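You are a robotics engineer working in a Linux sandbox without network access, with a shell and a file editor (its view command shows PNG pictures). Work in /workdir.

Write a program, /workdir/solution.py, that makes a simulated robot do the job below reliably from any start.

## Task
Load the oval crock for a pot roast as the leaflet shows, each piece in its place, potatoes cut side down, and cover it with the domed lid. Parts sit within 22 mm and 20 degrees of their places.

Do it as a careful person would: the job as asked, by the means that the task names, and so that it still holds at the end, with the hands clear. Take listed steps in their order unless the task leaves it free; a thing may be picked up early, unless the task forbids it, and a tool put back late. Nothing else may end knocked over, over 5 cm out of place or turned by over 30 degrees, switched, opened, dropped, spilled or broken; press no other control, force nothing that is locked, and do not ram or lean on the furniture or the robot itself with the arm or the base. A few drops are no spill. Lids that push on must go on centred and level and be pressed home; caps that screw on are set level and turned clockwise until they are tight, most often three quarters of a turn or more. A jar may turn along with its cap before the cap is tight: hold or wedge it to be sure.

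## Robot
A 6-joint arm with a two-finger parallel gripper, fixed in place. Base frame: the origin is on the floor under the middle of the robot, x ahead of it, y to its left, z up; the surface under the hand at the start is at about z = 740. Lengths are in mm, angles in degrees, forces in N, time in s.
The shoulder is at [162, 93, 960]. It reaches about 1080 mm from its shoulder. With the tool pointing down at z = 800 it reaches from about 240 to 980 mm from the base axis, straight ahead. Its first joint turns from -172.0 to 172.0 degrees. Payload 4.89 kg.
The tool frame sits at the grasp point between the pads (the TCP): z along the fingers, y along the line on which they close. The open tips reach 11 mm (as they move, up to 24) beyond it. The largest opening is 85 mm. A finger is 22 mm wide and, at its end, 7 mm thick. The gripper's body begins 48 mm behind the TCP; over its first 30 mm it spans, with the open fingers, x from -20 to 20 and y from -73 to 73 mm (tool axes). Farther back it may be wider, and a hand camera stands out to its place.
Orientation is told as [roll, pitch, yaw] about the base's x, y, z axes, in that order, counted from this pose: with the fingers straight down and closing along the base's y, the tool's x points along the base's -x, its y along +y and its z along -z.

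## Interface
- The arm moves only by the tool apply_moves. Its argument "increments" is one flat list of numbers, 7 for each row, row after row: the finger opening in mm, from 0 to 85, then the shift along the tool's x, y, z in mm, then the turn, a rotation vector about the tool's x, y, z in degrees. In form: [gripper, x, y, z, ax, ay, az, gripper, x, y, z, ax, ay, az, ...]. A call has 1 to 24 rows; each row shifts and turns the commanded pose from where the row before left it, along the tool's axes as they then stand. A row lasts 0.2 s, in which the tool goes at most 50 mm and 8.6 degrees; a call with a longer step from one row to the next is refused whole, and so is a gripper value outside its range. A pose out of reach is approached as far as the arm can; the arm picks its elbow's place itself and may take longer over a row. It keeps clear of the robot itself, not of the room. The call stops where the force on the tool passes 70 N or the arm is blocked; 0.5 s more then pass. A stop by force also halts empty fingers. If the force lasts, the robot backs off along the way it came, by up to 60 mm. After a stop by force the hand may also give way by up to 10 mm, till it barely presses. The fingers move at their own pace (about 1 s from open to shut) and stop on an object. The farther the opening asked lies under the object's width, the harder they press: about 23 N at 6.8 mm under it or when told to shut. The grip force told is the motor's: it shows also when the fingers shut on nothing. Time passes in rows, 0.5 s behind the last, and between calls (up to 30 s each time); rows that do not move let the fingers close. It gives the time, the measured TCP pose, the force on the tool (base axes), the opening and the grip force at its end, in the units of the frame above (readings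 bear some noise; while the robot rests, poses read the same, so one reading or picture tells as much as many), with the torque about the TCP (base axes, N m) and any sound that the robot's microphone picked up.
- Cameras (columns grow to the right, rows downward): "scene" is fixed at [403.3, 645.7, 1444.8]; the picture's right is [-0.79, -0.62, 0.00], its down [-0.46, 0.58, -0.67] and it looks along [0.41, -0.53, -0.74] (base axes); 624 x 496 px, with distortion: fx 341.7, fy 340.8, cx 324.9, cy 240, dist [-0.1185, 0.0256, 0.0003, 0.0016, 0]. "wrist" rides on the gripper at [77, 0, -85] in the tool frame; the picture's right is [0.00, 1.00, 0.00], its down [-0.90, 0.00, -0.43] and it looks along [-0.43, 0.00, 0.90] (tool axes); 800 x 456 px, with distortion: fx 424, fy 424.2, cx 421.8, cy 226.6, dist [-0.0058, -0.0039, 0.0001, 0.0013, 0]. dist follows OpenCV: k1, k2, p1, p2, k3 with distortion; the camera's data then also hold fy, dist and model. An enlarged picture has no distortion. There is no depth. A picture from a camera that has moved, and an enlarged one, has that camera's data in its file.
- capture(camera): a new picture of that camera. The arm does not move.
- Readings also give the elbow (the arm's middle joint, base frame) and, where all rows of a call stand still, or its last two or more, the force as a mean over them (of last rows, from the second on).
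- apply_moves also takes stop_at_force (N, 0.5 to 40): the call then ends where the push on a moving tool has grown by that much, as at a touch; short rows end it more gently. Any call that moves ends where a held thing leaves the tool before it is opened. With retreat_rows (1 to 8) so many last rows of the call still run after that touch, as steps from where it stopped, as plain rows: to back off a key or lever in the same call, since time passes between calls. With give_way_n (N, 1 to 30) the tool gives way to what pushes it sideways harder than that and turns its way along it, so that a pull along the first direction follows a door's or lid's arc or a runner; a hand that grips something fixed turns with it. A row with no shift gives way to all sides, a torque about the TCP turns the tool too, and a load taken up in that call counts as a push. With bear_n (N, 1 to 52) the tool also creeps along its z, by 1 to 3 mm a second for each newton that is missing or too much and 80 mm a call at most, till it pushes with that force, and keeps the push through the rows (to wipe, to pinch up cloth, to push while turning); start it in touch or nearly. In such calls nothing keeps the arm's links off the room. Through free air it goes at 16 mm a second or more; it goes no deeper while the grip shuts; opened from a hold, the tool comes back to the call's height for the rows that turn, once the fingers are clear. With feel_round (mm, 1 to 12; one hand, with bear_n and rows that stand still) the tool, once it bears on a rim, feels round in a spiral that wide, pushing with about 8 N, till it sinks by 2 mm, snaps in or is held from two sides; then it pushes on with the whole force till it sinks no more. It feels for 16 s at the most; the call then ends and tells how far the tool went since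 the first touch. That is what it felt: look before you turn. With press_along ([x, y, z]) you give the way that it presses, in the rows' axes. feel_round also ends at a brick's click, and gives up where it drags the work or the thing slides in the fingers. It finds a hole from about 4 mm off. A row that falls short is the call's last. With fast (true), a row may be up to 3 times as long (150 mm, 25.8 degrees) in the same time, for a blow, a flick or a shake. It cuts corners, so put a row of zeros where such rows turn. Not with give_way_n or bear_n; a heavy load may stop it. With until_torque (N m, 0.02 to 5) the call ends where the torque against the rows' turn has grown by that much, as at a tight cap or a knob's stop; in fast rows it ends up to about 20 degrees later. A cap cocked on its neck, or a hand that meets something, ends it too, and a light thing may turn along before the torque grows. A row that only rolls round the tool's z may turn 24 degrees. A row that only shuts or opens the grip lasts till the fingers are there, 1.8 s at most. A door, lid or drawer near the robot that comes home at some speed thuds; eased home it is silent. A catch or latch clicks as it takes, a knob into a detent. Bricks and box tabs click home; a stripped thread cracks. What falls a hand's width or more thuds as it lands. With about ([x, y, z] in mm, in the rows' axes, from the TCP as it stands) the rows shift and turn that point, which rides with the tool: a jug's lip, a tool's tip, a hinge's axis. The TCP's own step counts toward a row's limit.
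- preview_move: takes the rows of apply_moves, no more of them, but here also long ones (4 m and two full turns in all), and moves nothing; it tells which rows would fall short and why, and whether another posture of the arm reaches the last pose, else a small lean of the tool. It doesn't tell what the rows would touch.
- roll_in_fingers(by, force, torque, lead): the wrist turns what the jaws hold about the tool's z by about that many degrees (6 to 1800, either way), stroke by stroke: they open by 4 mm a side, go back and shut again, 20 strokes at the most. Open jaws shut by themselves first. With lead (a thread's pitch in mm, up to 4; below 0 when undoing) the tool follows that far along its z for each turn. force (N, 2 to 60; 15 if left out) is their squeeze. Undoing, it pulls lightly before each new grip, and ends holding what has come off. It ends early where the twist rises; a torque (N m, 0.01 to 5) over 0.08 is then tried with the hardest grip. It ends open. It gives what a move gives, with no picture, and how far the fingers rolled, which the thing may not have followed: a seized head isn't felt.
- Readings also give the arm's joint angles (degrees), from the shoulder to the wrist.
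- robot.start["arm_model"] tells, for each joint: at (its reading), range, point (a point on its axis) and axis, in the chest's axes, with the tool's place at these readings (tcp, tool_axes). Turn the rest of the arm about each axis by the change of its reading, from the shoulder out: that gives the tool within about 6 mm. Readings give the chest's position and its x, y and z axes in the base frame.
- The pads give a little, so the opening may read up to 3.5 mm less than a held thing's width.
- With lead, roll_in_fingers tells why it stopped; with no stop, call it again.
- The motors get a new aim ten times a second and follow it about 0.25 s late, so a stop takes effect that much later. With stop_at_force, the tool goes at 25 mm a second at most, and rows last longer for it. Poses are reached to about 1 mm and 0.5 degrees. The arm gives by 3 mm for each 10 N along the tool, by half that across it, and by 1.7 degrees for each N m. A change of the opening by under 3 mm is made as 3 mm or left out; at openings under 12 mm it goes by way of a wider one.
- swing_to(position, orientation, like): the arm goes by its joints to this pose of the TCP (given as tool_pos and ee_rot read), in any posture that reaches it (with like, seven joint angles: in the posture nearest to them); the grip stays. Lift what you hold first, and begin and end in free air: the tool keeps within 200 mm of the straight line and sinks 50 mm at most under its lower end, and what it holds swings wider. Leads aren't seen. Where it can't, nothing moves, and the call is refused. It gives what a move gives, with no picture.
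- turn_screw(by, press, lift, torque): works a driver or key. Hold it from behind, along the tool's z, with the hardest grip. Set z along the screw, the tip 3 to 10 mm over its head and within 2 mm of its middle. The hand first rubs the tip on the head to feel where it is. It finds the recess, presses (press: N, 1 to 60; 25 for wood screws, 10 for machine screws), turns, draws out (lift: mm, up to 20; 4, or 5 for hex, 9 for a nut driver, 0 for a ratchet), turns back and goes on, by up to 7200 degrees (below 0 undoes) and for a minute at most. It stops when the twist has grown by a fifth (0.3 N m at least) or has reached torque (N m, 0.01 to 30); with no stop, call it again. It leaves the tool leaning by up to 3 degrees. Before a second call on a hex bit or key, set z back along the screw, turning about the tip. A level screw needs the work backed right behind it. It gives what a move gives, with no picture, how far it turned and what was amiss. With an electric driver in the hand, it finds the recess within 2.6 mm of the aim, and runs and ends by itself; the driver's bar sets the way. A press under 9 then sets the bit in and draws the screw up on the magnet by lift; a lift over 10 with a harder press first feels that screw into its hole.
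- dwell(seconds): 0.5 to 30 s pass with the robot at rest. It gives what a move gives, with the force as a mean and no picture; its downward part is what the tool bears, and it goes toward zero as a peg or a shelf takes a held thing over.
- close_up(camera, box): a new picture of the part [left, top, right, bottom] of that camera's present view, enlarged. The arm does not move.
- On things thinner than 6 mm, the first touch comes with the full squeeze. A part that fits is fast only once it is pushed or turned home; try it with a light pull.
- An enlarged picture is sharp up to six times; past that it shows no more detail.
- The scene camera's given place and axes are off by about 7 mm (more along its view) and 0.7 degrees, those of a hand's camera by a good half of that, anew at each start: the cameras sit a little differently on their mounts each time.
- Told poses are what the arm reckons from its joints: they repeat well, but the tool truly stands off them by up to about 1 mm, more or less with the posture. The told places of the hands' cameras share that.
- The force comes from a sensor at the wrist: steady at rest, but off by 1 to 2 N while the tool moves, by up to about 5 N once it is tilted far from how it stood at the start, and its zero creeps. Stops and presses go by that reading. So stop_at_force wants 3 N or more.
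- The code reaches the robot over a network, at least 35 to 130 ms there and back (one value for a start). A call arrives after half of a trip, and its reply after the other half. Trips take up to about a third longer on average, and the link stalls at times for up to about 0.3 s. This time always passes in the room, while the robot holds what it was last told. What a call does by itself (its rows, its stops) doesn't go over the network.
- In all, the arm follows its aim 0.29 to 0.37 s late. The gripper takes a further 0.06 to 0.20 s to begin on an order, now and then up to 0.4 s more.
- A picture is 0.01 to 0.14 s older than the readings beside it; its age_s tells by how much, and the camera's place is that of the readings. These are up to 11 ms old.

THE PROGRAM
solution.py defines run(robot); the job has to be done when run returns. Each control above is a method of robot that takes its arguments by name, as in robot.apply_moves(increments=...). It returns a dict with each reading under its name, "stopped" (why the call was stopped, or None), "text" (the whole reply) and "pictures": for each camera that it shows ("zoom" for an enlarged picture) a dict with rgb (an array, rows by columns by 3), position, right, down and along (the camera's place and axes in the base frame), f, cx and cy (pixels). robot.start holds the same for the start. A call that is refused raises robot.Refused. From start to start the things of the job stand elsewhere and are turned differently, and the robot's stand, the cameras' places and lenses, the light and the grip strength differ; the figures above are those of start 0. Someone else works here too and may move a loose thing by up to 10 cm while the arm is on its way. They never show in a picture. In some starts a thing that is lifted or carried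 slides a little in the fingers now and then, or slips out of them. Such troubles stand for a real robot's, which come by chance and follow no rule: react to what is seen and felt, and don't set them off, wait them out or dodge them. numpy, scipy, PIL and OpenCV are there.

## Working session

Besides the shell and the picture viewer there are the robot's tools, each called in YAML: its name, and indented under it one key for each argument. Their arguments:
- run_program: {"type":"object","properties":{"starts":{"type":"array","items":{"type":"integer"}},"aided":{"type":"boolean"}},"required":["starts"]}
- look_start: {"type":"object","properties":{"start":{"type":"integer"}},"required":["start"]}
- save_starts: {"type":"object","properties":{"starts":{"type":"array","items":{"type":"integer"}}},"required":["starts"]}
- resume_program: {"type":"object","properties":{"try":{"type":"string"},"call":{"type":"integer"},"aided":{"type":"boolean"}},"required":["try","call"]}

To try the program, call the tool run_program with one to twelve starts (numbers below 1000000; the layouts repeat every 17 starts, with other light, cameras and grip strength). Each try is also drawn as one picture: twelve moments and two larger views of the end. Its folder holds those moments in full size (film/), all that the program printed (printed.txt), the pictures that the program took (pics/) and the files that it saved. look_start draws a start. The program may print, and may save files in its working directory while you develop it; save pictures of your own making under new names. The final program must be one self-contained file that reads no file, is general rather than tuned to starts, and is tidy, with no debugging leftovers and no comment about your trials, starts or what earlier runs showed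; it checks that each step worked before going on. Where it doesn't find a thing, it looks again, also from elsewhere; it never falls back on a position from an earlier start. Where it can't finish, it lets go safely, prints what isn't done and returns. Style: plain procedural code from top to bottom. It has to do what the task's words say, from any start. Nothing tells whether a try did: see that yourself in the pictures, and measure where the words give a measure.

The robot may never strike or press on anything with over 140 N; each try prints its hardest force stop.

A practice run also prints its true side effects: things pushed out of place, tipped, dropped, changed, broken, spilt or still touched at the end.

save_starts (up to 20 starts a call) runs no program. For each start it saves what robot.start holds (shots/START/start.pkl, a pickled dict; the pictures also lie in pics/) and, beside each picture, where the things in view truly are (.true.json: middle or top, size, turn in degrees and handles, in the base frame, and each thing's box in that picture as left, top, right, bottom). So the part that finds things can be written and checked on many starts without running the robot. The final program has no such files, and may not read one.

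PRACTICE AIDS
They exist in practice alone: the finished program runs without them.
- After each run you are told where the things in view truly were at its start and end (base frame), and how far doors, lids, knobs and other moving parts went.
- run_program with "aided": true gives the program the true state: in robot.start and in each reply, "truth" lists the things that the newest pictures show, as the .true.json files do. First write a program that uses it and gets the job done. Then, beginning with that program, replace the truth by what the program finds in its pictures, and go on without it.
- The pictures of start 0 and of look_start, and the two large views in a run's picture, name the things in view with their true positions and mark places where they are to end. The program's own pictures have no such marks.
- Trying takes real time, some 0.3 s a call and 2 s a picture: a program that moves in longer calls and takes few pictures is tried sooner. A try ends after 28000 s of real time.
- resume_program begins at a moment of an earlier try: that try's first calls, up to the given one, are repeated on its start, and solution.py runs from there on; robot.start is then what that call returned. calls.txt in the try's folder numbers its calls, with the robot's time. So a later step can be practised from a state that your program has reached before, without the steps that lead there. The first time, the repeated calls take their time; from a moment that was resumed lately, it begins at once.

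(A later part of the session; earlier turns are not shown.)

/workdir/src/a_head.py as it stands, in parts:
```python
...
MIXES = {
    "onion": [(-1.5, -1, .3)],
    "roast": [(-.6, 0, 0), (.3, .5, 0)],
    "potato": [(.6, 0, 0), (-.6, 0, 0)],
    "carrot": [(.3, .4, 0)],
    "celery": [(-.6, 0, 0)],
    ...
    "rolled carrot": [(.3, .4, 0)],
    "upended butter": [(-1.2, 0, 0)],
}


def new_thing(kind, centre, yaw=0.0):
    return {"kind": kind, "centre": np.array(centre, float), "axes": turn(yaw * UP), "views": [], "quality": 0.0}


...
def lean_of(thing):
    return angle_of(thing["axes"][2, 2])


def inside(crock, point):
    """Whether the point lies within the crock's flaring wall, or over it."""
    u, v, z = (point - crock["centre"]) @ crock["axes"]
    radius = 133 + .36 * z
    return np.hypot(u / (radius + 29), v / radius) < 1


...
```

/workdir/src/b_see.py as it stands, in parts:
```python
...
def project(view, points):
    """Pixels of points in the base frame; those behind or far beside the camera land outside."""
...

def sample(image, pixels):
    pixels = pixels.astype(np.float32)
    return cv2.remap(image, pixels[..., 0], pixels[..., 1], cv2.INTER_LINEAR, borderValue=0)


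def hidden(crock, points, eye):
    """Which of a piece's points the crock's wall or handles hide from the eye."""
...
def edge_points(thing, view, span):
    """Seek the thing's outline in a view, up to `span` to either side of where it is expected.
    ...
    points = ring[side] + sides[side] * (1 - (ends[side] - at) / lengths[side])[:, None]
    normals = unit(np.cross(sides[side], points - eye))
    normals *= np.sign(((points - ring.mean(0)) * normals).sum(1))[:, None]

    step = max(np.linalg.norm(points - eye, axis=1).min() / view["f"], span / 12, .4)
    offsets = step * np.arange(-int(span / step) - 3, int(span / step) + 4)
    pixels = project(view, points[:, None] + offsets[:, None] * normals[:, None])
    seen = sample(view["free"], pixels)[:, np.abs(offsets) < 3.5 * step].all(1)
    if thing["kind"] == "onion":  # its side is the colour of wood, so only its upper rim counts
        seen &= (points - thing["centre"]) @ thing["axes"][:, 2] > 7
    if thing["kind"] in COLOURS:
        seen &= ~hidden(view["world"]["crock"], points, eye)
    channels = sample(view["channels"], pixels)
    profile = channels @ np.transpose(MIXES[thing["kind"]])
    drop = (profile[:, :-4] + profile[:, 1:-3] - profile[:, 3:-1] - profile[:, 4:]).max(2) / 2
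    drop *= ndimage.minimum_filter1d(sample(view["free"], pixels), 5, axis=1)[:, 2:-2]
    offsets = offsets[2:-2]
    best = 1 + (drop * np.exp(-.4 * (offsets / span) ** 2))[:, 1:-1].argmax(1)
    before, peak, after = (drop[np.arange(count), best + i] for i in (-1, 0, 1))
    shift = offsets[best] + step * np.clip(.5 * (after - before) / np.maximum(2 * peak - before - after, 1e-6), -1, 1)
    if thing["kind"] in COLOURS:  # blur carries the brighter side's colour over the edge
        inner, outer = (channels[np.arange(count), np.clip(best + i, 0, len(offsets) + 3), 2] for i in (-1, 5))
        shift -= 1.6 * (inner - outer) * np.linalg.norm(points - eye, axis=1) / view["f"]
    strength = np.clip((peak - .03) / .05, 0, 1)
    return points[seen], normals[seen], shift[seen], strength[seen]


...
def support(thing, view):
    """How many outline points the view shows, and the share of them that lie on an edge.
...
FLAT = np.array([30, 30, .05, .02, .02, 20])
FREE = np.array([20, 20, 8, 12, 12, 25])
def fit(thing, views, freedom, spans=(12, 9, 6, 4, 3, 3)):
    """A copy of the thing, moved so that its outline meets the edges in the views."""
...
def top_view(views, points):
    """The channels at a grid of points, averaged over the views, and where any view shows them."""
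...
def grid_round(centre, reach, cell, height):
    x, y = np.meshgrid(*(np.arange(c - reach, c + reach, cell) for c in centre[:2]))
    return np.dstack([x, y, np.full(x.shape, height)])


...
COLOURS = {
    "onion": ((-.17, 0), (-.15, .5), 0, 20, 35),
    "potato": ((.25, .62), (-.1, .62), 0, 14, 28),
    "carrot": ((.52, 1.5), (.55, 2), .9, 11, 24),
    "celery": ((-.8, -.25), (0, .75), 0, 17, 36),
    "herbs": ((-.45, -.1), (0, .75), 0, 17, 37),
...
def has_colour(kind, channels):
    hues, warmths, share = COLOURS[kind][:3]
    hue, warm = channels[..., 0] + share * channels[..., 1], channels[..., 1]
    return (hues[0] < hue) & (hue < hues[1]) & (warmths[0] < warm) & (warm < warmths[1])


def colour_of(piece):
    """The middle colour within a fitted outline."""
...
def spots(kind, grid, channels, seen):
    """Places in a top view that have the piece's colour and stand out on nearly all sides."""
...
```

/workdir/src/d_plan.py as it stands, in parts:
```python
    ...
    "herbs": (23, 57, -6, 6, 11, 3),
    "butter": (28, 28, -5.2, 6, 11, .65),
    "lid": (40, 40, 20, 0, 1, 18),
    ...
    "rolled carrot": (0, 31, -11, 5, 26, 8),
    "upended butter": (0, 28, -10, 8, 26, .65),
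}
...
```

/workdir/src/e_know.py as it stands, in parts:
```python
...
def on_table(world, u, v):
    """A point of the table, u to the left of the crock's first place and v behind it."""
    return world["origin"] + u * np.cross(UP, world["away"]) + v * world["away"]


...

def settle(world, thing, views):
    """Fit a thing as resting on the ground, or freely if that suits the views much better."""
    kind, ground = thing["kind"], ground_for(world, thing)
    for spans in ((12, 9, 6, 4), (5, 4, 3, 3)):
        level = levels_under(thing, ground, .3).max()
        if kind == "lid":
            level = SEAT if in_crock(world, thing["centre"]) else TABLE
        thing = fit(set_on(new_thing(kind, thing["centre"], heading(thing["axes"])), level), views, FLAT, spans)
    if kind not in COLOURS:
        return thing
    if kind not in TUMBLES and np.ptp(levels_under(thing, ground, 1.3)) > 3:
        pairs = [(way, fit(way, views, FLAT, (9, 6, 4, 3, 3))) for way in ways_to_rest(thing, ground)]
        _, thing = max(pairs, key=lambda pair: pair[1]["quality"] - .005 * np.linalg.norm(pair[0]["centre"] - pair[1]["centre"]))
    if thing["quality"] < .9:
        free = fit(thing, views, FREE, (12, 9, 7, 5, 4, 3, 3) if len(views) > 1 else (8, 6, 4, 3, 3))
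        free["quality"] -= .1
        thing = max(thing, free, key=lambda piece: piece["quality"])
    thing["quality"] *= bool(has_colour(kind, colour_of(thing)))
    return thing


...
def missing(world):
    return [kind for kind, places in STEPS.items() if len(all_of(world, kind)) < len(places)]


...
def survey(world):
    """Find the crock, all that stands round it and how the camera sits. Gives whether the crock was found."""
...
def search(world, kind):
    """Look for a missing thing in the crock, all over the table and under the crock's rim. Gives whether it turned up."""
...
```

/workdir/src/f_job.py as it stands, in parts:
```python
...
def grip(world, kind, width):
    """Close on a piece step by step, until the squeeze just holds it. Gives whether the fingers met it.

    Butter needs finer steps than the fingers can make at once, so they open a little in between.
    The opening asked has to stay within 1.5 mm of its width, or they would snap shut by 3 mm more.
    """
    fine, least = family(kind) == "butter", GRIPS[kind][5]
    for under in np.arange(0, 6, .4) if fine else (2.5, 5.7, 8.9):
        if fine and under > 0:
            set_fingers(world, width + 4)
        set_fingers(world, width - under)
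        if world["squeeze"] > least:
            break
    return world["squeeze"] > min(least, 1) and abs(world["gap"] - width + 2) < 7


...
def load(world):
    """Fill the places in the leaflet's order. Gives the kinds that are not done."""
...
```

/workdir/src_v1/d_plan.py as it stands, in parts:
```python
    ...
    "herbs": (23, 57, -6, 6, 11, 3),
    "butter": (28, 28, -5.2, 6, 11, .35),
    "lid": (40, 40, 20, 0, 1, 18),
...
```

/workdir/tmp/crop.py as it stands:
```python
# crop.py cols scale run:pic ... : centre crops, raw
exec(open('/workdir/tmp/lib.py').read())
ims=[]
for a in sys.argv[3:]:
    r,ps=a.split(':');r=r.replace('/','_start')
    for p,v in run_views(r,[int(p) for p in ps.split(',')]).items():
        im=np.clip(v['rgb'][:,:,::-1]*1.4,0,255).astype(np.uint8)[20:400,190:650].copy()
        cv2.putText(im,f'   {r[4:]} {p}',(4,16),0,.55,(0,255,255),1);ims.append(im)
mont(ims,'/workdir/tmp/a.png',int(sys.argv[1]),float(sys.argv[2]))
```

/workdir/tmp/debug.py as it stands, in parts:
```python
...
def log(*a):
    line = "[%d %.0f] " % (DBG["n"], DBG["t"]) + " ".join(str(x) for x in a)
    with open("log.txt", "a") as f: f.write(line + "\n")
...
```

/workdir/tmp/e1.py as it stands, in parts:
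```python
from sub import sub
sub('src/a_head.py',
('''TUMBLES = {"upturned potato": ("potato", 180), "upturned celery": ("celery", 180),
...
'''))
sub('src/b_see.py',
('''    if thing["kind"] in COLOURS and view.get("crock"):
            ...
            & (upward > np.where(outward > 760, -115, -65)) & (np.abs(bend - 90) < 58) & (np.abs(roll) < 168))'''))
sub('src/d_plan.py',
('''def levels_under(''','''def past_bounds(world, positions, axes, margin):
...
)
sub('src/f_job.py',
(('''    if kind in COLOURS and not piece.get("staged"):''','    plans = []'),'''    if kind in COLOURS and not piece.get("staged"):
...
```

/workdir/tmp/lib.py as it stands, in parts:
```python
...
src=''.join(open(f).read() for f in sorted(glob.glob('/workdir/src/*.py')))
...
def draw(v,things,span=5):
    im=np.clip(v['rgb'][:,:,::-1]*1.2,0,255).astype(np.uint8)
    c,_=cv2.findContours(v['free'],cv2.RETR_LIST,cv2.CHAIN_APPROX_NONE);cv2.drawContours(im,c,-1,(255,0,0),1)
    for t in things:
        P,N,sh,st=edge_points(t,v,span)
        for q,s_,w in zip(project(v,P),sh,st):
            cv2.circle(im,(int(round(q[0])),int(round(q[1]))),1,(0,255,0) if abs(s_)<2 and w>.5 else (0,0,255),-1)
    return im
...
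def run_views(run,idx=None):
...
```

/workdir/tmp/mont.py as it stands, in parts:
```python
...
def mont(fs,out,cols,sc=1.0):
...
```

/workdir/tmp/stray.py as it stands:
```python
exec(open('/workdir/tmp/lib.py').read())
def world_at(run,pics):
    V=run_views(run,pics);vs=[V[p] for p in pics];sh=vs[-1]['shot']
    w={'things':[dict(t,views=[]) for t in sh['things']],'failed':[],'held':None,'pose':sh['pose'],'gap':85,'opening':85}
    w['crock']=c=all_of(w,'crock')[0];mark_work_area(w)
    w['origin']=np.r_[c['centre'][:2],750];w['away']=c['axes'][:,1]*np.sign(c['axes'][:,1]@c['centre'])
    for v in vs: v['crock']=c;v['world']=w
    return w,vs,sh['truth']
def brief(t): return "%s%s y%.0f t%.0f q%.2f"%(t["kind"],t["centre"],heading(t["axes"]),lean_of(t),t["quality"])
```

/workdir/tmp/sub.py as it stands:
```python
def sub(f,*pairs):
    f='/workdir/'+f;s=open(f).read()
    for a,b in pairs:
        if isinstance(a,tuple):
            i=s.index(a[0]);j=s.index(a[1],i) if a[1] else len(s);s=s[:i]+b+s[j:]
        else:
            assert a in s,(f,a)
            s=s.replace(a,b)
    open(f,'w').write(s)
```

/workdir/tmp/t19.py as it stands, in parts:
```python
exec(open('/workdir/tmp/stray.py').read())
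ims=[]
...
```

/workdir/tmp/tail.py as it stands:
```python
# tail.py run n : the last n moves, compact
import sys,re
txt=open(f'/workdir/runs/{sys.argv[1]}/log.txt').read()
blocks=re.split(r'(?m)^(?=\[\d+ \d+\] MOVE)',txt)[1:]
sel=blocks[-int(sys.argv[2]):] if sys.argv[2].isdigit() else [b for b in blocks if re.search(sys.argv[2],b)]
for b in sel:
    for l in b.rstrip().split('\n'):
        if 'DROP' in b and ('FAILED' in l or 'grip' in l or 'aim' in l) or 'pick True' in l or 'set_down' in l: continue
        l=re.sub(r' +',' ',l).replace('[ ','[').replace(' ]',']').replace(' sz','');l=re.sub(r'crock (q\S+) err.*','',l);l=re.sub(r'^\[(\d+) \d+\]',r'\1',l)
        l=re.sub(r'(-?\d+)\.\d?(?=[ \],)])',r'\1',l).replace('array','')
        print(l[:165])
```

```bash
cd /workdir/tmp
python3 - <<'E'
from sub import sub
sub('src/f_job.py',
('''    Butter needs finer steps than the fingers can make at once, so they open a little in between.
''','''    Butter needs finer steps than the fingers can make at once, so they open a little in between.
    The opening asked has to stay within 1.5 mm of its width, or they would snap shut by 3 mm more.
'''),
('np.arange(-.4, 7) if fine','np.arange(0, 6, .4) if fine'))
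sub('src/d_plan.py',('(28, 28, -5.2, 6, 11, .35)','(28, 28, -5.2, 6, 11, .65)'),('(0, 28, -10, 8, 26, .35)','(0, 28, -10, 8, 26, .65)'))
E
cd ..; python3 tmp/build.py; python3 tmp/crop.py 3 1 027/16:59,60,61; for s in 17 18 21 25; do python3 tmp/tail.py 028_start$s "SEARCH|False|left the|LOST" | cut -c1-170 | head -24; done
```

```text
1494 lines
228 MOVE carrot[699 -63 760] y2 t0 q1.00 -> [859 353 756] cost 8 [0 -15 337] [8 -15 315] 
230 aim pic 58 (([1, -0, 0]), 0) q0.99 err[1 -0 -0] ty-91 tt0
233 grip carrot 28.5>31.2(8) [697 -62 777 -0 -15 -20]
237 stop: touch [858 348 775] F [1 0 0]
245 inspected pic 61 carrot[858 353 756] y69 t0 q0.99 err[-0 0 0] ty-27 tt0 
245 SEARCH carrot
251 inspected pic 64 carrot[858 353 756] y71 t0 q0.99 err[-0 0 0] ty-27 tt0 
261 FOUND carrot[466 -107 750] y-2 t0 q1.00 err[-1 -0 0] ty24 tt0
261 FOUND carrot[486 -187 750] y1 t0 q0.96 err[-1 0 0] ty-67 tt0
267 FOUND carrot[487 -187 750] y3 t0 q0.96 err[-0 0 0] ty-67 tt0
335 MOVE butter[699 -139 756] y7 t0 q0.99 -> [774 268 820] cost 0 [0 0 0] [0 0 270] 
338 aim pic 83 (([0, 0, -0]), 0) q1.00 
345 stop: stopped in row 2: the held thing left the tool; the commanded pose is now the measured one [699 -139 775] F [0 0 1]
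349 grip butter 28.4>28.8(0) 27.4>28.0(0) 26.4>25.9(0) 25.4>25.3(0) 24.4>24.3(1) [699 -139 775 -0 -0 7]
353 stop: touch [774 268 842] F [0 -0 2]
357 inspected pic 84 butter[774 267 819] y-1 t6 q0.98 
260 MOVE carrot[635 301 756] y10 t27 q0.77 -> [913 432 756] cost 10 [0 -20 7] [15 -20 307] 
263 aim pic 62 (([0, 0, 1]), 0) q0.81 err[2 -0 1] ty58 tt29
267 grip carrot 28.5>31.4(6) 25.3>31.4(22) [638 299 775 10 5 14]
271 stop: touch [911 425 778] F [0 -0 0]
279 inspected pic 65 carrot[912 432 756] y37 t0 q0.98 err[1 -0 0] ty79 tt0 
279 SEARCH carrot
285 inspected pic 68 carrot[912 432 756] y37 t0 q0.98 err[1 -0 0] ty79 tt0 
298 FOUND carrot[600 -194 750] y2 t0 q0.94 err[0 -0 0] ty163 tt0
304 FOUND carrot[600 -193 750] y5 t0 q0.98 err[0 0 0] ty163 tt0
362 MOVE butter[751 -40 757] y8 t0 q0.95 -> [835 345 820] cost 0 [0 0 0] [0 0 270] 
365 aim pic 86 (([0, 0, -0]), 0) q1.00 
372 stop: stopped in row 2: the held thing left the tool; the commanded pose is now the measured one [751 -39 775] F [-0 -0 0]
380 grip butter 28.4>28.7(0) 27.4>28.1(0) 26.4>26.7(0) 25.4>26.1(0) 24.4>24.8(0) 23.4>24.1(0) 22.4>23.1(0) [751 -39 775 0 -0 7]
384 stop: touch [835 346 843] F [0 -0 1]
389 inspected pic 87 butter[834 346 820] y-0 t6 q0.78 
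42 MOVE onion[808 42 757] y-4 t0 q0.95 -> [742 298 754] cost 0 [0 0 0] [0 0 285] 
44 aim pic 16 None q0.95 err[6 63 -0] ty-102 tt0
44 pick False gap 70 F [0 -0 0]
50 LOST onion[808 42 757] y-4 t0 q0.95 err[6 63 -0] ty-102 tt0
50 FOUND onion[802 -20 757] y-1 t0 q0.99 err[0 0 -0] ty-102 tt0
53 MOVE onion[658 -306 758] y3 t0 q0.94 -> [591 6 754] cost 0 [0 0 315] [0 0 210] 
55 aim pic 18 (([-0, 0, -0]), 0) q0.73 err[-1 2 -0] ty-100 tt0
58 stop: stopped in row 2: the held thing left the tool; the commanded pose is now the measured one [658 -306 771] F [-0 0 0]
59 grip onion 52.5>55.2(0) 49.3>52.0(9) [658 -306 772 -0 -0 -41]
63 stop: touch [591 6 768] F [-0 -0 0]
71 inspected pic 21 onion[592 6 746] y-17 t0 q0.73 err[0 0 -7] ty-117 tt0 
71 MOVE roast[335 -6 779] y94 t0 q0.86 -> [591 6 791] cost 0 [0 0 180] [0 0 180] 
73 aim pic 22 (([0 , 1, 0]), 0) q0.79 err[0 2 -0] ty-87 tt0
76 stop: stopped in row 2: the held thing left the tool; the commanded pose is now the measured one [335 -5 784] F [-0 -0 1]
77 grip roast 64.5>66.0(6) 61.3>64.0(18) [335 -5 784 -0 0 -86]
81 stop: touch [590 6 796] F [-0 0 -5]
85 inspected pic 23 roast[591 7 783] y92 t0 q0.81 err[-0 2 -7] ty-89 tt0 
280 MOVE butter[337 -522 756] y82 t0 q0.99 -> [591 -37 818] cost 0 [0 0 180] [0 0 270] 
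282 aim pic 54 (([-0, -0, -0]), -1) q0.99 
289 stop: stopped in row 2: the held thing left the tool; the commanded pose is now the measured one [337 -523 775] F [-0 -0 0]
295 grip butter 28.4>28.8(0) 27.4>28.1(0) 26.4>26.8(0) 25.4>25.9(0) 24.4>24.8(0) 23.4>24.0(1) [337 -523 775 -0 -0 -99]
299 stop: touch [592 -37 843] F [-1 -0 1]
303 inspected pic 55 butter[592 -38 817] y-179 t6 q0.90 
```

View /workdir/tmp/a.png

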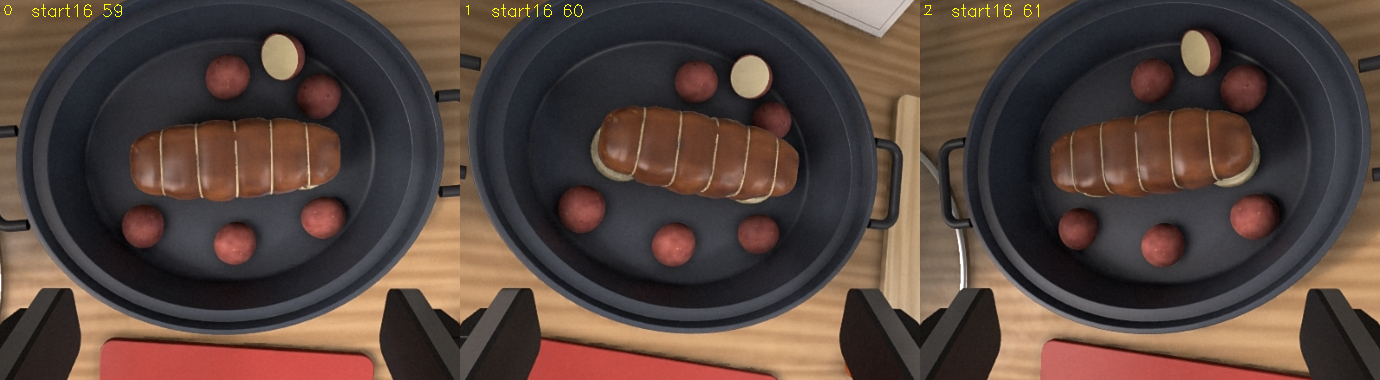

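```bash
cd /workdir; python3 - <<'E'
import glob,re,collections
D=collections.defaultdict(list)
for f in sorted(glob.glob('runs/02[378]_*/log.txt')):
    prev=''
    for l in open(f):
        m=re.search(r'grip (\w+) ',l)
        if m and m[1]!='butter':
            G=re.findall(r'[\d.]+>([\d.]+)\(([\d.]+)\)',l)
            D[m[1]].append('/'.join('%.0f:%.0f'%(float(a),float(b)) for a,b in G)+'!'*('left the' in prev))
        prev=l
for k,v in D.items(): print(k,' '.join('%s x%d;'%x for x in collections.Counter(v).most_common()))
E
grep -A3 "survey" runs/028_start17/log.txt | head -1;  grep "survey" runs/028_start*/log.txt | cut -c1-150; grep -h "inspected.*onion" runs/028_*/log.txt | sed 's/crock q.*//; s/ ty.*//' | cut -c1-120
```

```text
onion 54:4 x13; 54:5 x7; 54:4/53:10 x6; 54:3/52:9 x4; 54:4/53:11 x4; 54:4/52:11 x3; 54:3/53:9 x3; 54:4/52:12 x3; 54:3/53:10 x2; 54:3/52:8 x2; 54:3/52:10 x1; 54:2/52:8! x1; 54:2/52:9! x1; 54:2/52:9 x1; 54:1/52:9! x1; 54:2/52:10 x1; 54:4/52:10 x1; 54:2/52:8 x1; 54:3/53:11 x1; 59:1/53:9! x1; 54:4/53:12 x1; 54:3/52:12 x1; 54:4/52:9 x1; 54:4/53:9 x1; 54:3/53:8 x1; 54:4/52:13 x1; 55:0/52:9! x1;
roast 66:6/64:15/63:20 x1; 66:4/65:11/64:18 x1; 66:5/65:11/64:19 x1; 66:5/64:14/64:20 x1; 66:5/65:13/64:25 x1; 66:4/65:12/64:16 x1; 66:6/65:13/64:23 x1; 67:5/65:12/64:18 x1; 66:5/65:11/64:16 x1; 66:6/64:16/64:26 x1; 66:4/64:14/64:26 x1; 66:5/64:15/64:26 x1; 66:6/65:12/65:17 x1; 66:4/64:11/64:15 x1; 66:5/65:12/64:23 x1; 66:6/65:15/64:26 x1; 66:6/64:15/64:25 x1; 66:7/65:14/64:22 x1; 66:4/64:11/64:16 x1; 66:4/65:13/64:17 x1; 66:6/64:18! x1;
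potato 41:9 x6; 40:4/40:17 x6; 41:8/41:22 x6; 40:4/40:19 x5; 41:6/41:17 x5; 41:5/41:15 x5; 40:5/40:14 x5; 41:7/41:18 x4; 40:5/40:19 x4; 41:7/41:17 x4; 40:2/40:14 x4; 41:6/41:16 x4; 40:4/40:14 x4; 40:3/40:14 x4; 41:7/41:15 x4; 40:4/40:20 x3; 41:7/41:22 x2; 41:5/41:18 x2; 41:8 x2; 40:3/40:11 x2; 41:5/41:13 x2; 40:4/40:18 x2; 41:6/41:15 x2; 41:7/41:14 x2; 41:4/41:17 x2; 40:3/40:13 x2; 40:2/40:12 x2; 40:4/40:13 x2; 41:8/41:21 x2; 40:8/40:20 x2; 40:5/40:16 x2; 41:6/41:14 x2; 41:7/41:16 x2; 40:3/40:17 x2; 41:7/41:19 x2; 40:5/40:23 x2; 40:5/40:18 x1; 41:5/41:22 x1; 40:2/40:11 x1; 40:3/40:16 x1; 41:8/41:17 x1; 41:5/41:17 x1; 41:8/41:15 x1; 41:5/41:12 x1; 40:5/40:12 x1; 40:3/40:12 x1; 40:6/40:23 x1; 40:3/40:20 x1; 41:3/41:14 x1; 41:4/41:14 x1; 41:8/41:16 x1; 41:4/41:16 x1; 41:5/41:23 x1; 40:6/40:19 x1; 41:6/41:21 x1; 41:6/41:20 x1; 40:6/40:17 x1; 41:5/40:16 x1; 41:5/41:16 x1; 41:4/41:15 x1; 40:4/40:23 x1; 41:8/41:24 x1; 41:11 x1;
carrot 31:10 x8; 31:9 x7; 31:8 x5; 31:7/31:18 x4; 31:7/31:16 x4; 31:7/31:15 x4; 31:6/31:17 x3; 31:7/31:17 x3; 31:6/31:18 x2; 31:8/31:17 x2; 31:6/31:15 x2; 31:6/31:16 x2; 31:7/31:23 x2; 31:8/31:22 x2; 31:7/31:14 x2; 31:7/31:19 x1; 31:8/31:20 x1; 31:5/31:16 x1; 31:6/31:14 x1; 31:5/31:17 x1; 31:8/31:24 x1; 33:10 x1; 31:4/31:17 x1; 31:11 x1; 31:8/31:29 x1; 31:6/31:24 x1; 31:6/31:21 x1; 31:4/31:18 x1; 31:12 x1;
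celery 50:6 x10; 51:6 x8; 51:5 x4; 50:7 x4; 50:8 x2; 50:5 x2; 51:4 x2; 51:7 x1; 48:0/45:0/42:0 x1; 52:6 x1;
herbs 23:7 x3; 23:6 x2; 23:9 x2; 23:8 x2; 58:9 x1; 57:8 x1; 58:8 x1; 57:10 x1; 23:10 x1;
lid 42:18 x3; 42:21 x2; 42:20 x1; 42:19 x1; 42:17/42:34 x1; 42:16/42:28 x1; 41:18/41:24 x1; 42:18/42:29 x1; 42:17/42:33 x1; 41:18/41:23 x1;
upturned 25:5 x1;
[27 56] survey True mount [ 0.4 -2.   3.2 -0.1  0.4 -0.1] missing ['carrot'] 
runs/028_start17/log.txt:[27 56] survey True mount [ 0.4 -2.   3.2 -0.1  0.4 -0.1] missing ['carrot'] 
runs/028_start18/log.txt:[27 55] survey True mount [ 0.4  1.   3.8  0.3 -0.2  0.1] missing ['carrot'] 
runs/028_start20/log.txt:[26 50] survey True mount [-3.   0.2  6.7  0.1  0.1  0. ] missing [] 
runs/028_start21/log.txt:[27 57] survey True mount [-1.3  2.8  2.9 -0.1  0.2 -0.2] missing [] 
runs/028_start24/log.txt:[28 57] survey True mount [-0.6 -4.5  8.4  0.   0.3  0.1] missing [] 
runs/028_start25/log.txt:[26 54] survey True mount [ 1.   1.5 -4.8 -0.2 -0.4  0.2] missing [] 
[45 120]   inspected pic 17 onion[779.4 371.9 754. ] y33 t0 q0.86 err[-2.6 -1.1 -0. ]
[62 151]   inspected pic 21 onion[774.5 251.  748.1] y15 t2 q0.88 err[-0.5 -0.  -5.9]
[80 186]   inspected pic 25 onion[777.8 311.8 748.1] y64 t3 q0.86 err[-0.2  0.8 -5.9]
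[45 122]   inspected pic 17 onion[831.4 329.7 748.6] y22 t3 q0.86 err[ 1.4 -0.3 -5.4]
[65 164]   inspected pic 21 onion[835.7 450.1 747.5] y35 t3 q0.86 err[ 1.7  0.1 -6.5]
[84 204]   inspected pic 25 onion[834.1 388.4 748.4] y51 t3 q0.86 err[ 1.1 -0.6 -5.6]
[40 108]   inspected pic 15 onion[849.8 421.8 754. ] y29 t0 q0.80 err[-0.2 -3.2 -0. ]
[55 142]   inspected pic 17 onion[847.4 303.3 754. ] y21 t0 q0.76 err[-0.6  2.3 -0. ]
[70 176]   inspected pic 19 onion[847.7 361.9 754. ] y73 t0 q0.67 err[-0.3 -1.1 -0. ]
[42 116]   inspected pic 15 onion[743.6 416.8 754. ] y49 t0 q0.72 err[-1.4 -3.2 -0. ]
[65 171]   inspected pic 21 onion[741.2 299.5 754. ] y23 t0 q0.75 err[-1.8  1.5 -0. ]
[79 204]   inspected pic 23 onion[743.5 357.9 754. ] y104 t0 q0.67 err[ 0.5 -2.1 -0. ]
[41 116]   inspected pic 15 onion[885.6 365.3 754. ] y62 t0 q0.75 err[-0.4 -2.7 -0. ]
[56 151]   inspected pic 17 onion[890.7 248.1 754. ] y29 t0 q0.79 err[-0.3  3.1 -0. ]
[71 185]   inspected pic 19 onion[887.9 307.6 754. ] y77 t0 q0.67 err[-0.1 -0.4 -0. ]
[39 111]   inspected pic 15 onion[592.4  64.6 754. ] y27 t0 q0.74 err[ 0.4 -2.4 -0. ]
[53 143]   inspected pic 17 onion[595.  -52.1 754. ] y37 t0 q0.75 err[ 1.   3.9 -0. ]
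[71 177]   inspected pic 21 onion[592.8   6.6 746.5] y-17 t0 q0.73 err[ 0.8  0.6 -7.5]
```

```bash
cd /workdir; cat tmp/show.py tmp/t7.py; python3 - <<'E'
exec(open('/workdir/tmp/stray.py').read())
ims=[]
for r,p in (('028_start25',19),('028_start25',21),('028_start17',19),('028_start24',19),('028_start20',19),('028_start18',19)):
    sh=pickle.load(open(f'/workdir/runs/{r}/shots.pkl','rb'))
    p=[s['pic'] for s in sh if any(t['kind']=='onion' and abs(t['centre'][2]-754)<9 and inside([c for c in s['things'] if c['kind']=='crock'][0],t['centre']) for t in s['things'])][0]
    w,vs,T=world_at(r,[p]);v=vs[0]
    x=min([x for x in T if 'onion' in x['name']],key=lambda x:np.linalg.norm(x['centre']-w['crock']['centre']))
    t=new_thing('onion',x['centre']);f=fit(t,vs,FLAT);g=fit(f,vs,FREE);print(r,p,x['centre'],x['size'],brief(f),brief(g))
    q=project(v,t['centre']).astype(int)
    im=cv2.resize(np.clip(v['rgb'][q[1]-45:q[1]+45,q[0]-45:q[0]+45,::-1]*1.2,0,255).astype(np.uint8),None,fx=5,fy=5,interpolation=cv2.INTER_CUBIC)
    P,N,s_,st=edge_points(f,v,5)
    for a,b in zip(project(v,P),project(v,P+N*s_[:,None])):
        cv2.circle(im,tuple(np.int32((a-q+45.5)*5)),1,(0,255,0),-1);cv2.circle(im,tuple(np.int32((b-q+45.5)*5)),1,(0,0,255),-1)
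    ims.append(im)
mont(ims,'/workdir/tmp/a.png',3,1)
E
```

```text
# show.py run cols scale pic...  : pictures with the outlines of what was known at the NEXT picture (or -n: at this one)
exec(open('/workdir/tmp/lib.py').read())
run=sys.argv[1];cols=int(sys.argv[2]);sc=float(sys.argv[3]);raw='-r' in sys.argv;now='-n' in sys.argv
idx=[int(a) for a in sys.argv[4:] if a[0]!='-']
V=run_views(run,idx);sh={s['pic']:s for s in pickle.load(open(f'/workdir/runs/{run}/shots.pkl','rb'))}
ims=[]
for i in idx:
    s=sh[i] if now else sh.get(i+1,sh[i]);th=s['things']+([sh[i]['held']] if sh[i]['held'] else [])
    ims.append(np.clip(V[i]['rgb'][:,:,::-1]*1.3,0,255).astype(np.uint8) if raw else draw(V[i],[t for t in th if t['kind'] not in('leaflet',)]))
mont(ims,'/workdir/tmp/a.png',cols,sc)
# offline: the survey's computing part on stored views
exec(open('/workdir/tmp/lib.py').read())
ex=pickle.load(open('tmp/extra_truth.pkl','rb'))
for s in ([int(a) for a in sys.argv[1:]] or STARTS):
    t0=time.time()
    T,vs,mount=load(s)
    q=[vs[0],vs[1],vs[2],vs[4],vs[3],vs[4],vs[5]]+vs[6:]
    q=[dict(v) for v in q]
    def snap(w): return q.pop(0)
    def travel(*a,**k): return True
    def look_at(w,*a,**k): return snap(w)
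    w={"things":[],"failed":[],"held":None,"mount":mount}
    survey(w)
    E={}
    for t in w['things']:
        L=[x for x in T+ex[s] if t['kind'][:4] in x['name']]
        if L:
            x=min(L,key=lambda x:np.linalg.norm(np.array(x['centre'])-t['centre']));e=t['centre']-x['centre']
            if 'tilt' in x: E.setdefault(t['kind'],[]).append((np.hypot(*e[:2]),abs(e[2]),abs(angle_of(t['axes'][2,2])-x['tilt']),1-t['quality']))
            elif np.hypot(*e[:2])>12 or t['quality']<.9 or t['axes'][2,2]<.99: print('  ',t['kind'],t['centre'],'off %.0f t%.0f q%.2f'%(np.hypot(*e[:2]),angle_of(t['axes'][2,2]),t['quality']))
    print(s,missing(w),len(w['things']),' '.join('%s %.1f/%.0f/%.0f/%.2f'%(k[:3],*np.max(v,0)[:3],1-np.max(v,0)[3]) for k,v in E.items()),'%.0fs'%(time.time()-t0))
028_start25 15 [592.0, 67.0, 754.0] [55.0, 55.0, 16.0] onion[592.3  64.7 754. ] y-0 t0 q0.75 onion[592.4  65.1 752.2] y0 t0 q0.77
028_start25 15 [592.0, 67.0, 754.0] [55.0, 55.0, 16.0] onion[592.3  64.7 754. ] y-0 t0 q0.75 onion[592.4  65.1 752.2] y0 t0 q0.77
028_start17 15 [782.0, 373.0, 754.0] [55.0, 55.0, 16.0] onion[779.6 371.5 754. ] y0 t0 q0.79 onion[780.  371.8 752.1] y1 t0 q0.81
028_start24 15 [886.0, 368.0, 754.0] [55.0, 55.0, 16.0] onion[885.7 365.3 754. ] y-0 t0 q0.77 onion[885.6 365.8 752. ] y-0 t0 q0.79
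028_start20 15 [850.0, 425.0, 754.0] [55.0, 55.0, 16.0] onion[849.9 421.8 754. ] y-1 t0 q0.80 onion[849.9 422.4 751.7] y-2 t0 q0.80
028_start18 15 [830.0, 330.0, 754.0] [55.0, 55.0, 16.0] onion[830.9 331.6 754. ] y1 t0 q0.83 onion[830.9 331.2 752. ] y2 t0 q0.85
```

View /workdir/tmp/a.png

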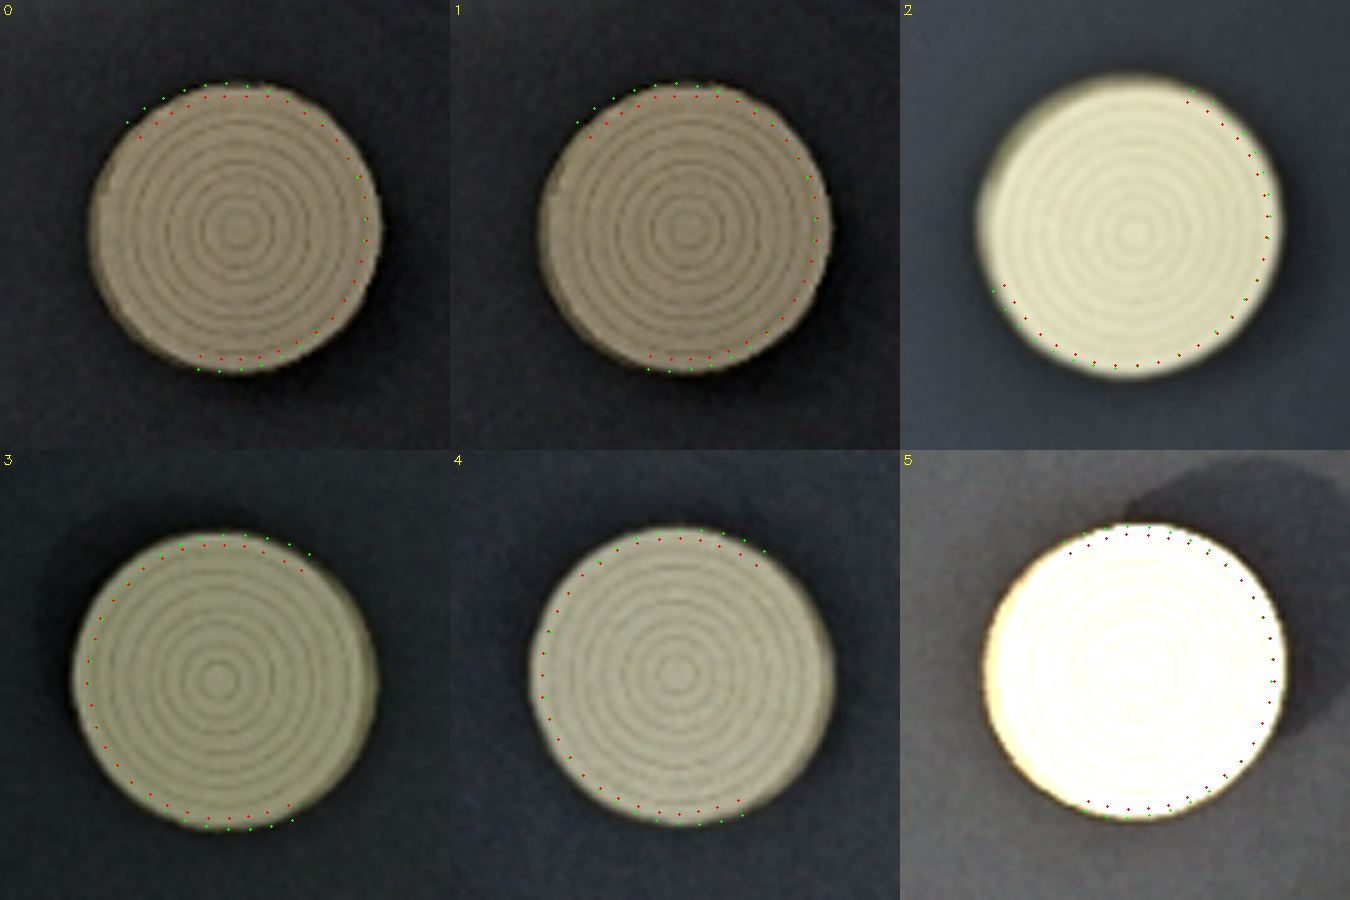

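```bash
cd /workdir/tmp; python3 - <<'E'
from sub import sub
sub('src/b_see.py',
('''    if thing["kind"] in COLOURS:
        seen &= ~hidden(view["world"]["crock"], points, eye)
    channels = sample(view["channels"], pixels)
    profile = channels @ np.transpose(MIXES[thing["kind"]])
''','''    mixes = MIXES[thing["kind"]]
    if thing["kind"] in COLOURS:
        seen &= ~hidden(view["world"]["crock"], points, eye)
        if thing["kind"] in PALE and inside(view["world"]["crock"], thing["centre"]):
            mixes = mixes + [(0, 0, .3)]
    channels = sample(view["channels"], pixels)
    profile = channels @ np.transpose(mixes)
'''))
sub('src/a_head.py',('''    "upended butter": [(-1.2, 0, 0)],
}
''','''    "upended butter": [(-1.2, 0, 0)],
}
PALE = ("onion", "upturned potato")  # in the dark crock, these stand out by their light alone
'''))
E
cd ..; cat > tmp/t20.py <<'E'
exec(open('/workdir/tmp/stray.py').read())
E=[]
for r in sorted(glob.glob('/workdir/runs/02[38]_*')):
    r=r.split('/')[-1]
    sh=pickle.load(open(f'/workdir/runs/{r}/shots.pkl','rb'))
    P=[s['pic'] for s in sh if any(t['kind']=='onion' and inside([c for c in s['things'] if c['kind']=='crock'][0],t['centre']) for t in s['things'])]
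    p=P[0]
    w,vs,T=world_at(r,[p])
    x=min([x for x in T if 'onion' in x['name']],key=lambda x:np.linalg.norm(x['centre']-w['crock']['centre']))
    t=new_thing('onion',np.array(x['centre'])+(2,1,0));w['things']=[o for o in w['things'] if o['kind']!='onion'];f=settle(w,t,vs);P,N,s_,st=edge_points(f,vs[0],5)
    print(r,f['centre']-x['centre'],'q%.2f'%f['quality'],'%.1f'%s_.mean())
E
python3 tmp/t20.py; python3 - <<'E'
exec(open('/workdir/tmp/stray.py').read())
ims=[]
for r,pts in (('028_start17',[(468,-107),(488,-188)]),('028_start18',[(600,-194)])):
    sh=pickle.load(open(f'/workdir/runs/{r}/shots.pkl','rb'))
    V=run_views(r,range(1,15));w,_,T=world_at(r,[14]);vs=[V[i] for i in range(7,14)]
    for v in vs: v['world']=w
    g=grid_round(on_table(w,-380,-30),480,2.,760);ch,seen=top_view(vs,g)
    S=spots('carrot',g,ch,seen);print(len(S))
    for p in pts:
        t=new_thing('carrot',[*p,750]);f=settle(w,t,vs);print(brief(f),np.linalg.norm(S[:,:2]-p,axis=1).min(),colour_of(f).round(2).tolist(),[(support(f,v)[0],round(support(f,v)[1],2)) for v in vs])
    ims+=[draw(v,[new_thing('carrot',[*p,750]) for p in pts]) for v in (V[8],V[13])]
mont(ims,'/workdir/tmp/a.png',2,.8)
E
```

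```text
023_start10 [ 1.5 -3.3 -0. ] q0.85 -0.8
023_start11 [-0.6  3.4 -0. ] q0.81 -0.8
023_start13 [-1.  -2.3 -0. ] q0.85 -0.8
023_start15 [-0.5 -0.1 -0. ] q0.89 -1.5
023_start16 [-1.4 -2.4 -0. ] q0.84 -0.9
023_start7 [-0.5 -4.3 -0. ] q0.82 -0.9
023_start8 [-1.7 -0.4 -0. ] q0.95 -1.2
023_start9 [-1.9 -2.6 -0. ] q0.81 -0.9
028_start17 [-2.1 -1.4 -0. ] q0.83 -0.6
028_start18 [ 0.9  1.7 -0. ] q0.83 -0.8
028_start20 [-0.2 -2.9 -0. ] q0.86 -0.8
028_start21 [-1.2 -2.8 -0. ] q0.77 -0.8
028_start24 [-0.4 -2.2 -0. ] q0.82 -0.9
028_start25 [ 0.3 -2.  -0. ] q0.78 -0.9
4
carrot[ 466.6 -107.1  750. ] y6 t0 q0.00 10.638895866696359 [-0.19, 0.67, 5.15] [(35, 0.92), (40, 0.84), (0, 0.0), (0, 0.0), (0, 0.0), (40, 0.99), (40, 0.99)]
carrot[ 487.  -187.8  750. ] y-1 t0 q0.00 8.373488668268699 [-0.22, 0.77, 5.07] [(0, 0.0), (13, 0.94), (0, 0.0), (0, 0.0), (0, 0.0), (40, 0.96), (40, 0.99)]
4
carrot[ 600.8 -193.9  750. ] y-0 t0 q0.00 16.088318768869392 [-0.14, 0.6, 5.2] [(0, 0.0), (0, 0.0), (0, 0.0), (0, 0.0), (0, 0.0), (40, 0.63), (40, 0.93)]
```

View /workdir/tmp/a.png

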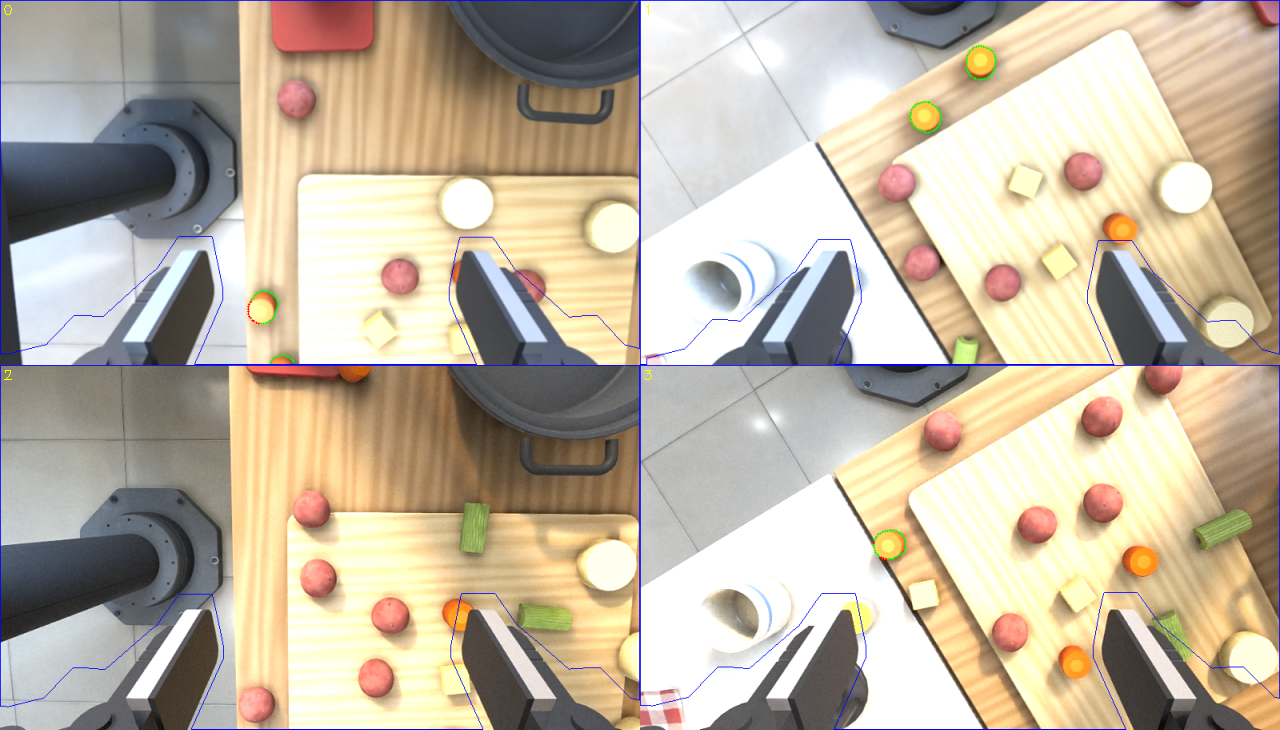

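```bash
cd /workdir/tmp; python3 - <<'E'
from sub import sub
sub('src/b_see.py',
(('    if thing["kind"] == "onion":  # its side','    channels = sample(view["channels"], pixels)\n    profile'),
'''    mixes, bleed = MIXES[thing["kind"]], 0
    if thing["kind"] in COLOURS:
        seen &= ~hidden(view["world"]["crock"], points, eye)
        bleed = 1.6  # blur carries the brighter side's colour over the edge
    if thing["kind"] in PALE and inside(view["world"]["crock"], thing["centre"]):
        mixes, bleed = mixes + [(0, 0, .3)], .7
    elif thing["kind"] == "onion":  # its side is the colour of wood, so only its upper rim counts
        seen &= (points - thing["centre"]) @ thing["axes"][:, 2] > 7
'''),
(('    if thing["kind"] in COLOURS:  # blur carries','    strength = np.clip((peak'),
'''    inner, outer = (channels[np.arange(count), np.clip(best + i, 0, len(offsets) + 3), 2] for i in (-1, 5))
    shift -= bleed * (inner - outer) * np.linalg.norm(points - eye, axis=1) / view["f"]
'''),
('''    hue, warm = channels[..., 0] + share * channels[..., 1], channels[..., 1]
''','''    warm = channels[..., 1] + .6 * share * np.maximum(channels[..., 2] - 4.8, 0)  # glare pales a warm colour
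    hue = channels[..., 0] + share * warm
'''),
('''def settle(''','''def settle(''') if False else ('def sample(','def sample('))
E
cd ..; python3 tmp/t20.py; cat > tmp/t21.py <<'E'
# offline: the survey's finding part on the views of a run
exec(open('/workdir/tmp/stray.py').read())
for r in sys.argv[1:]:
    t0=time.time();sh=pickle.load(open(f'/workdir/runs/{r}/shots.pkl','rb'))
    n=[s['pic'] for s in sh if len(s['things'])>1][0]
    mount=np.zeros(6);V=run_views(r,range(1,n));q=[dict(V[i],mount=mount) for i in range(1,n)];T={}
    for s in sh[:n-1]:
        for x in s['truth']: T[tuple(np.round(np.array(x['centre'])/8))]=x
    def snap(w): return dict(q.pop(0),world=w)
    def travel(*a,**k): return True
    def look_at(w,*a,**k): return snap(w)
    w={"things":[],"failed":[],"held":None,"mount":mount}
    survey(w);E={}
    for t in w['things']:
        L=[x for x in T.values() if t['kind'][:4] in x['name']]
        if L:
            x=min(L,key=lambda x:np.linalg.norm(np.array(x['centre'])-t['centre']));e=t['centre']-x['centre']
            if np.hypot(*e[:2])<40: E.setdefault(t['kind'],[]).append((np.hypot(*e[:2]),abs(e[2]),abs(lean_of(t)-x['tilt']),1-t['quality']))
    print(r,missing(w),len(w['things']),' '.join('%s %.1f/%.0f/%.0f/%.2f'%(k[:3],*np.max(v,0)[:3],1-np.max(v,0)[3]) for k,v in E.items() if k not in('leaflet','board','tray')),'%.0fs'%(time.time()-t0))
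E
(python3 tmp/t21.py 028_start17 028_start18 028_start20 028_start21 028_start24 028_start25 019_start2 019_start5 019_start6 > tmp/o1.txt 2>&1 &  python3 tmp/t21.py 023_start9 023_start10 023_start11 023_start13 023_start15 023_start16 019_start12 019_start14 > tmp/o2.txt 2>&1; wait); cat tmp/o1.txt tmp/o2.txt
```

```text
023_start10 [ 1.9 -0.9 -0. ] q1.00 -0.5
023_start11 [-0.2  1.2 -0. ] q1.00 -0.5
023_start13 [-0.8 -0.2 -0. ] q1.00 -0.5
023_start15 [-0.7 -0.1 -0. ] q1.00 -0.3
023_start16 [ 0.3 -1.  -0. ] q0.99 -0.7
023_start7 [-0.1 -1.8 -0. ] q0.99 -0.7
023_start8 [-1.6 -0.4 -0. ] q1.00 -0.2
023_start9 [-1.1 -0.6 -0. ] q0.99 -0.6
028_start17 [-0.4 -0.1 -0. ] q1.00 -0.4
028_start18 [ 1.2 -0.6 -0. ] q1.00 -0.6
028_start20 [ 0.1 -1.  -0. ] q1.00 -0.4
028_start21 [ 0.6 -0.7 -0. ] q0.98 -0.9
028_start24 [-0.   0.3 -0. ] q1.00 -0.6
028_start25 [ 0.3  0.6 -0. ] q0.99 -0.7
028_start17 [] 24 cro 1.1/0/0/0.86 roa 0.8/0/0/0.85 lid 1.4/1/0/0.96 pot 1.4/1/0/0.92 car 1.4/0/0/0.94 oni 2.0/0/0/0.97 25s
028_start18 [] 24 cro 3.0/0/0/0.79 roa 1.2/0/0/0.82 lid 1.7/1/0/0.95 pot 2.1/1/4/0.98 oni 0.8/1/1/0.94 car 2.4/0/2/0.77 30s
028_start20 [] 24 cro 1.2/0/0/0.85 roa 0.8/0/0/0.82 lid 0.9/1/0/0.99 pot 0.8/1/0/0.98 car 0.8/0/0/0.78 oni 0.9/0/0/0.97 24s
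028_start21 [] 24 cro 0.9/0/0/0.87 roa 2.0/0/0/0.85 lid 0.8/1/0/0.99 car 1.2/0/0/0.98 pot 1.5/0/0/0.95 oni 2.0/0/0/0.93 25s
028_start24 [] 24 cro 1.2/0/0/0.85 roa 0.9/0/0/0.82 lid 2.1/1/0/0.98 car 1.0/0/0/0.97 pot 0.9/0/3/0.97 oni 1.3/0/0/0.92 28s
028_start25 [] 24 cro 1.6/0/0/0.96 roa 1.4/0/0/0.86 lid 1.9/1/0/1.00 pot 1.8/1/2/0.98 car 1.6/0/0/0.98 oni 3.6/0/0/0.91 32s
019_start2 [] 24 cro 0.3/0/0/0.88 roa 1.2/0/0/0.83 lid 1.5/1/0/0.98 car 1.2/0/0/0.91 pot 1.2/1/4/0.94 oni 2.5/0/1/0.95 23s
019_start5 [] 24 cro 1.1/0/0/0.95 roa 0.2/0/0/0.87 lid 0.8/1/0/0.99 pot 1.4/1/0/0.99 car 1.6/0/0/0.92 oni 2.1/0/0/0.94 25s
019_start6 [] 24 cro 0.2/0/0/0.89 roa 0.5/0/0/0.87 lid 1.1/1/0/0.99 car 1.2/0/0/0.93 pot 1.5/1/2/0.96 oni 2.0/1/9/0.97 24s
023_start9 [] 24 cro 0.4/0/0/0.89 roa 0.5/0/0/0.87 lid 0.9/1/0/0.98 car 0.7/0/0/0.89 pot 1.0/1/0/0.98 oni 1.6/0/0/0.96 24s
023_start10 [] 24 cro 1.5/0/0/0.85 roa 2.2/0/0/0.79 lid 1.1/1/0/0.98 car 2.0/0/0/0.99 pot 2.2/1/5/0.98 oni 0.9/0/0/0.92 24s
023_start11 [] 24 cro 0.9/0/0/0.86 roa 1.0/0/0/0.86 lid 1.2/1/0/0.99 car 1.9/0/5/0.95 pot 1.2/1/2/0.92 oni 2.3/0/0/0.91 30s
023_start13 [] 24 cro 0.1/0/0/0.82 roa 1.3/0/0/0.89 lid 0.9/1/0/0.97 pot 1.3/1/1/0.99 car 1.0/0/0/0.90 oni 2.2/0/0/0.95 26s
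023_start15 [] 24 cro 0.9/0/0/0.85 roa 0.3/0/0/0.81 lid 1.0/1/0/0.98 car 0.6/0/1/0.99 pot 1.1/1/0/0.96 oni 2.1/1/2/0.97 25s
023_start16 [] 24 cro 1.9/0/0/0.79 roa 1.8/0/0/0.84 lid 2.2/1/0/0.99 car 1.5/0/0/0.93 pot 2.4/1/0/0.95 oni 0.9/0/0/0.96 26s
019_start12 [] 24 cro 0.5/0/0/0.87 roa 0.5/0/0/0.85 lid 0.2/1/0/0.98 pot 0.5/1/0/0.99 car 0.6/0/0/0.97 oni 1.5/0/0/0.92 22s
019_start14 [] 24 cro 1.3/0/0/0.88 roa 1.3/0/0/0.86 lid 0.9/1/0/0.99 pot 1.8/1/0/0.99 car 0.8/0/0/0.93 oni 1.3/0/1/0.96 29s
```

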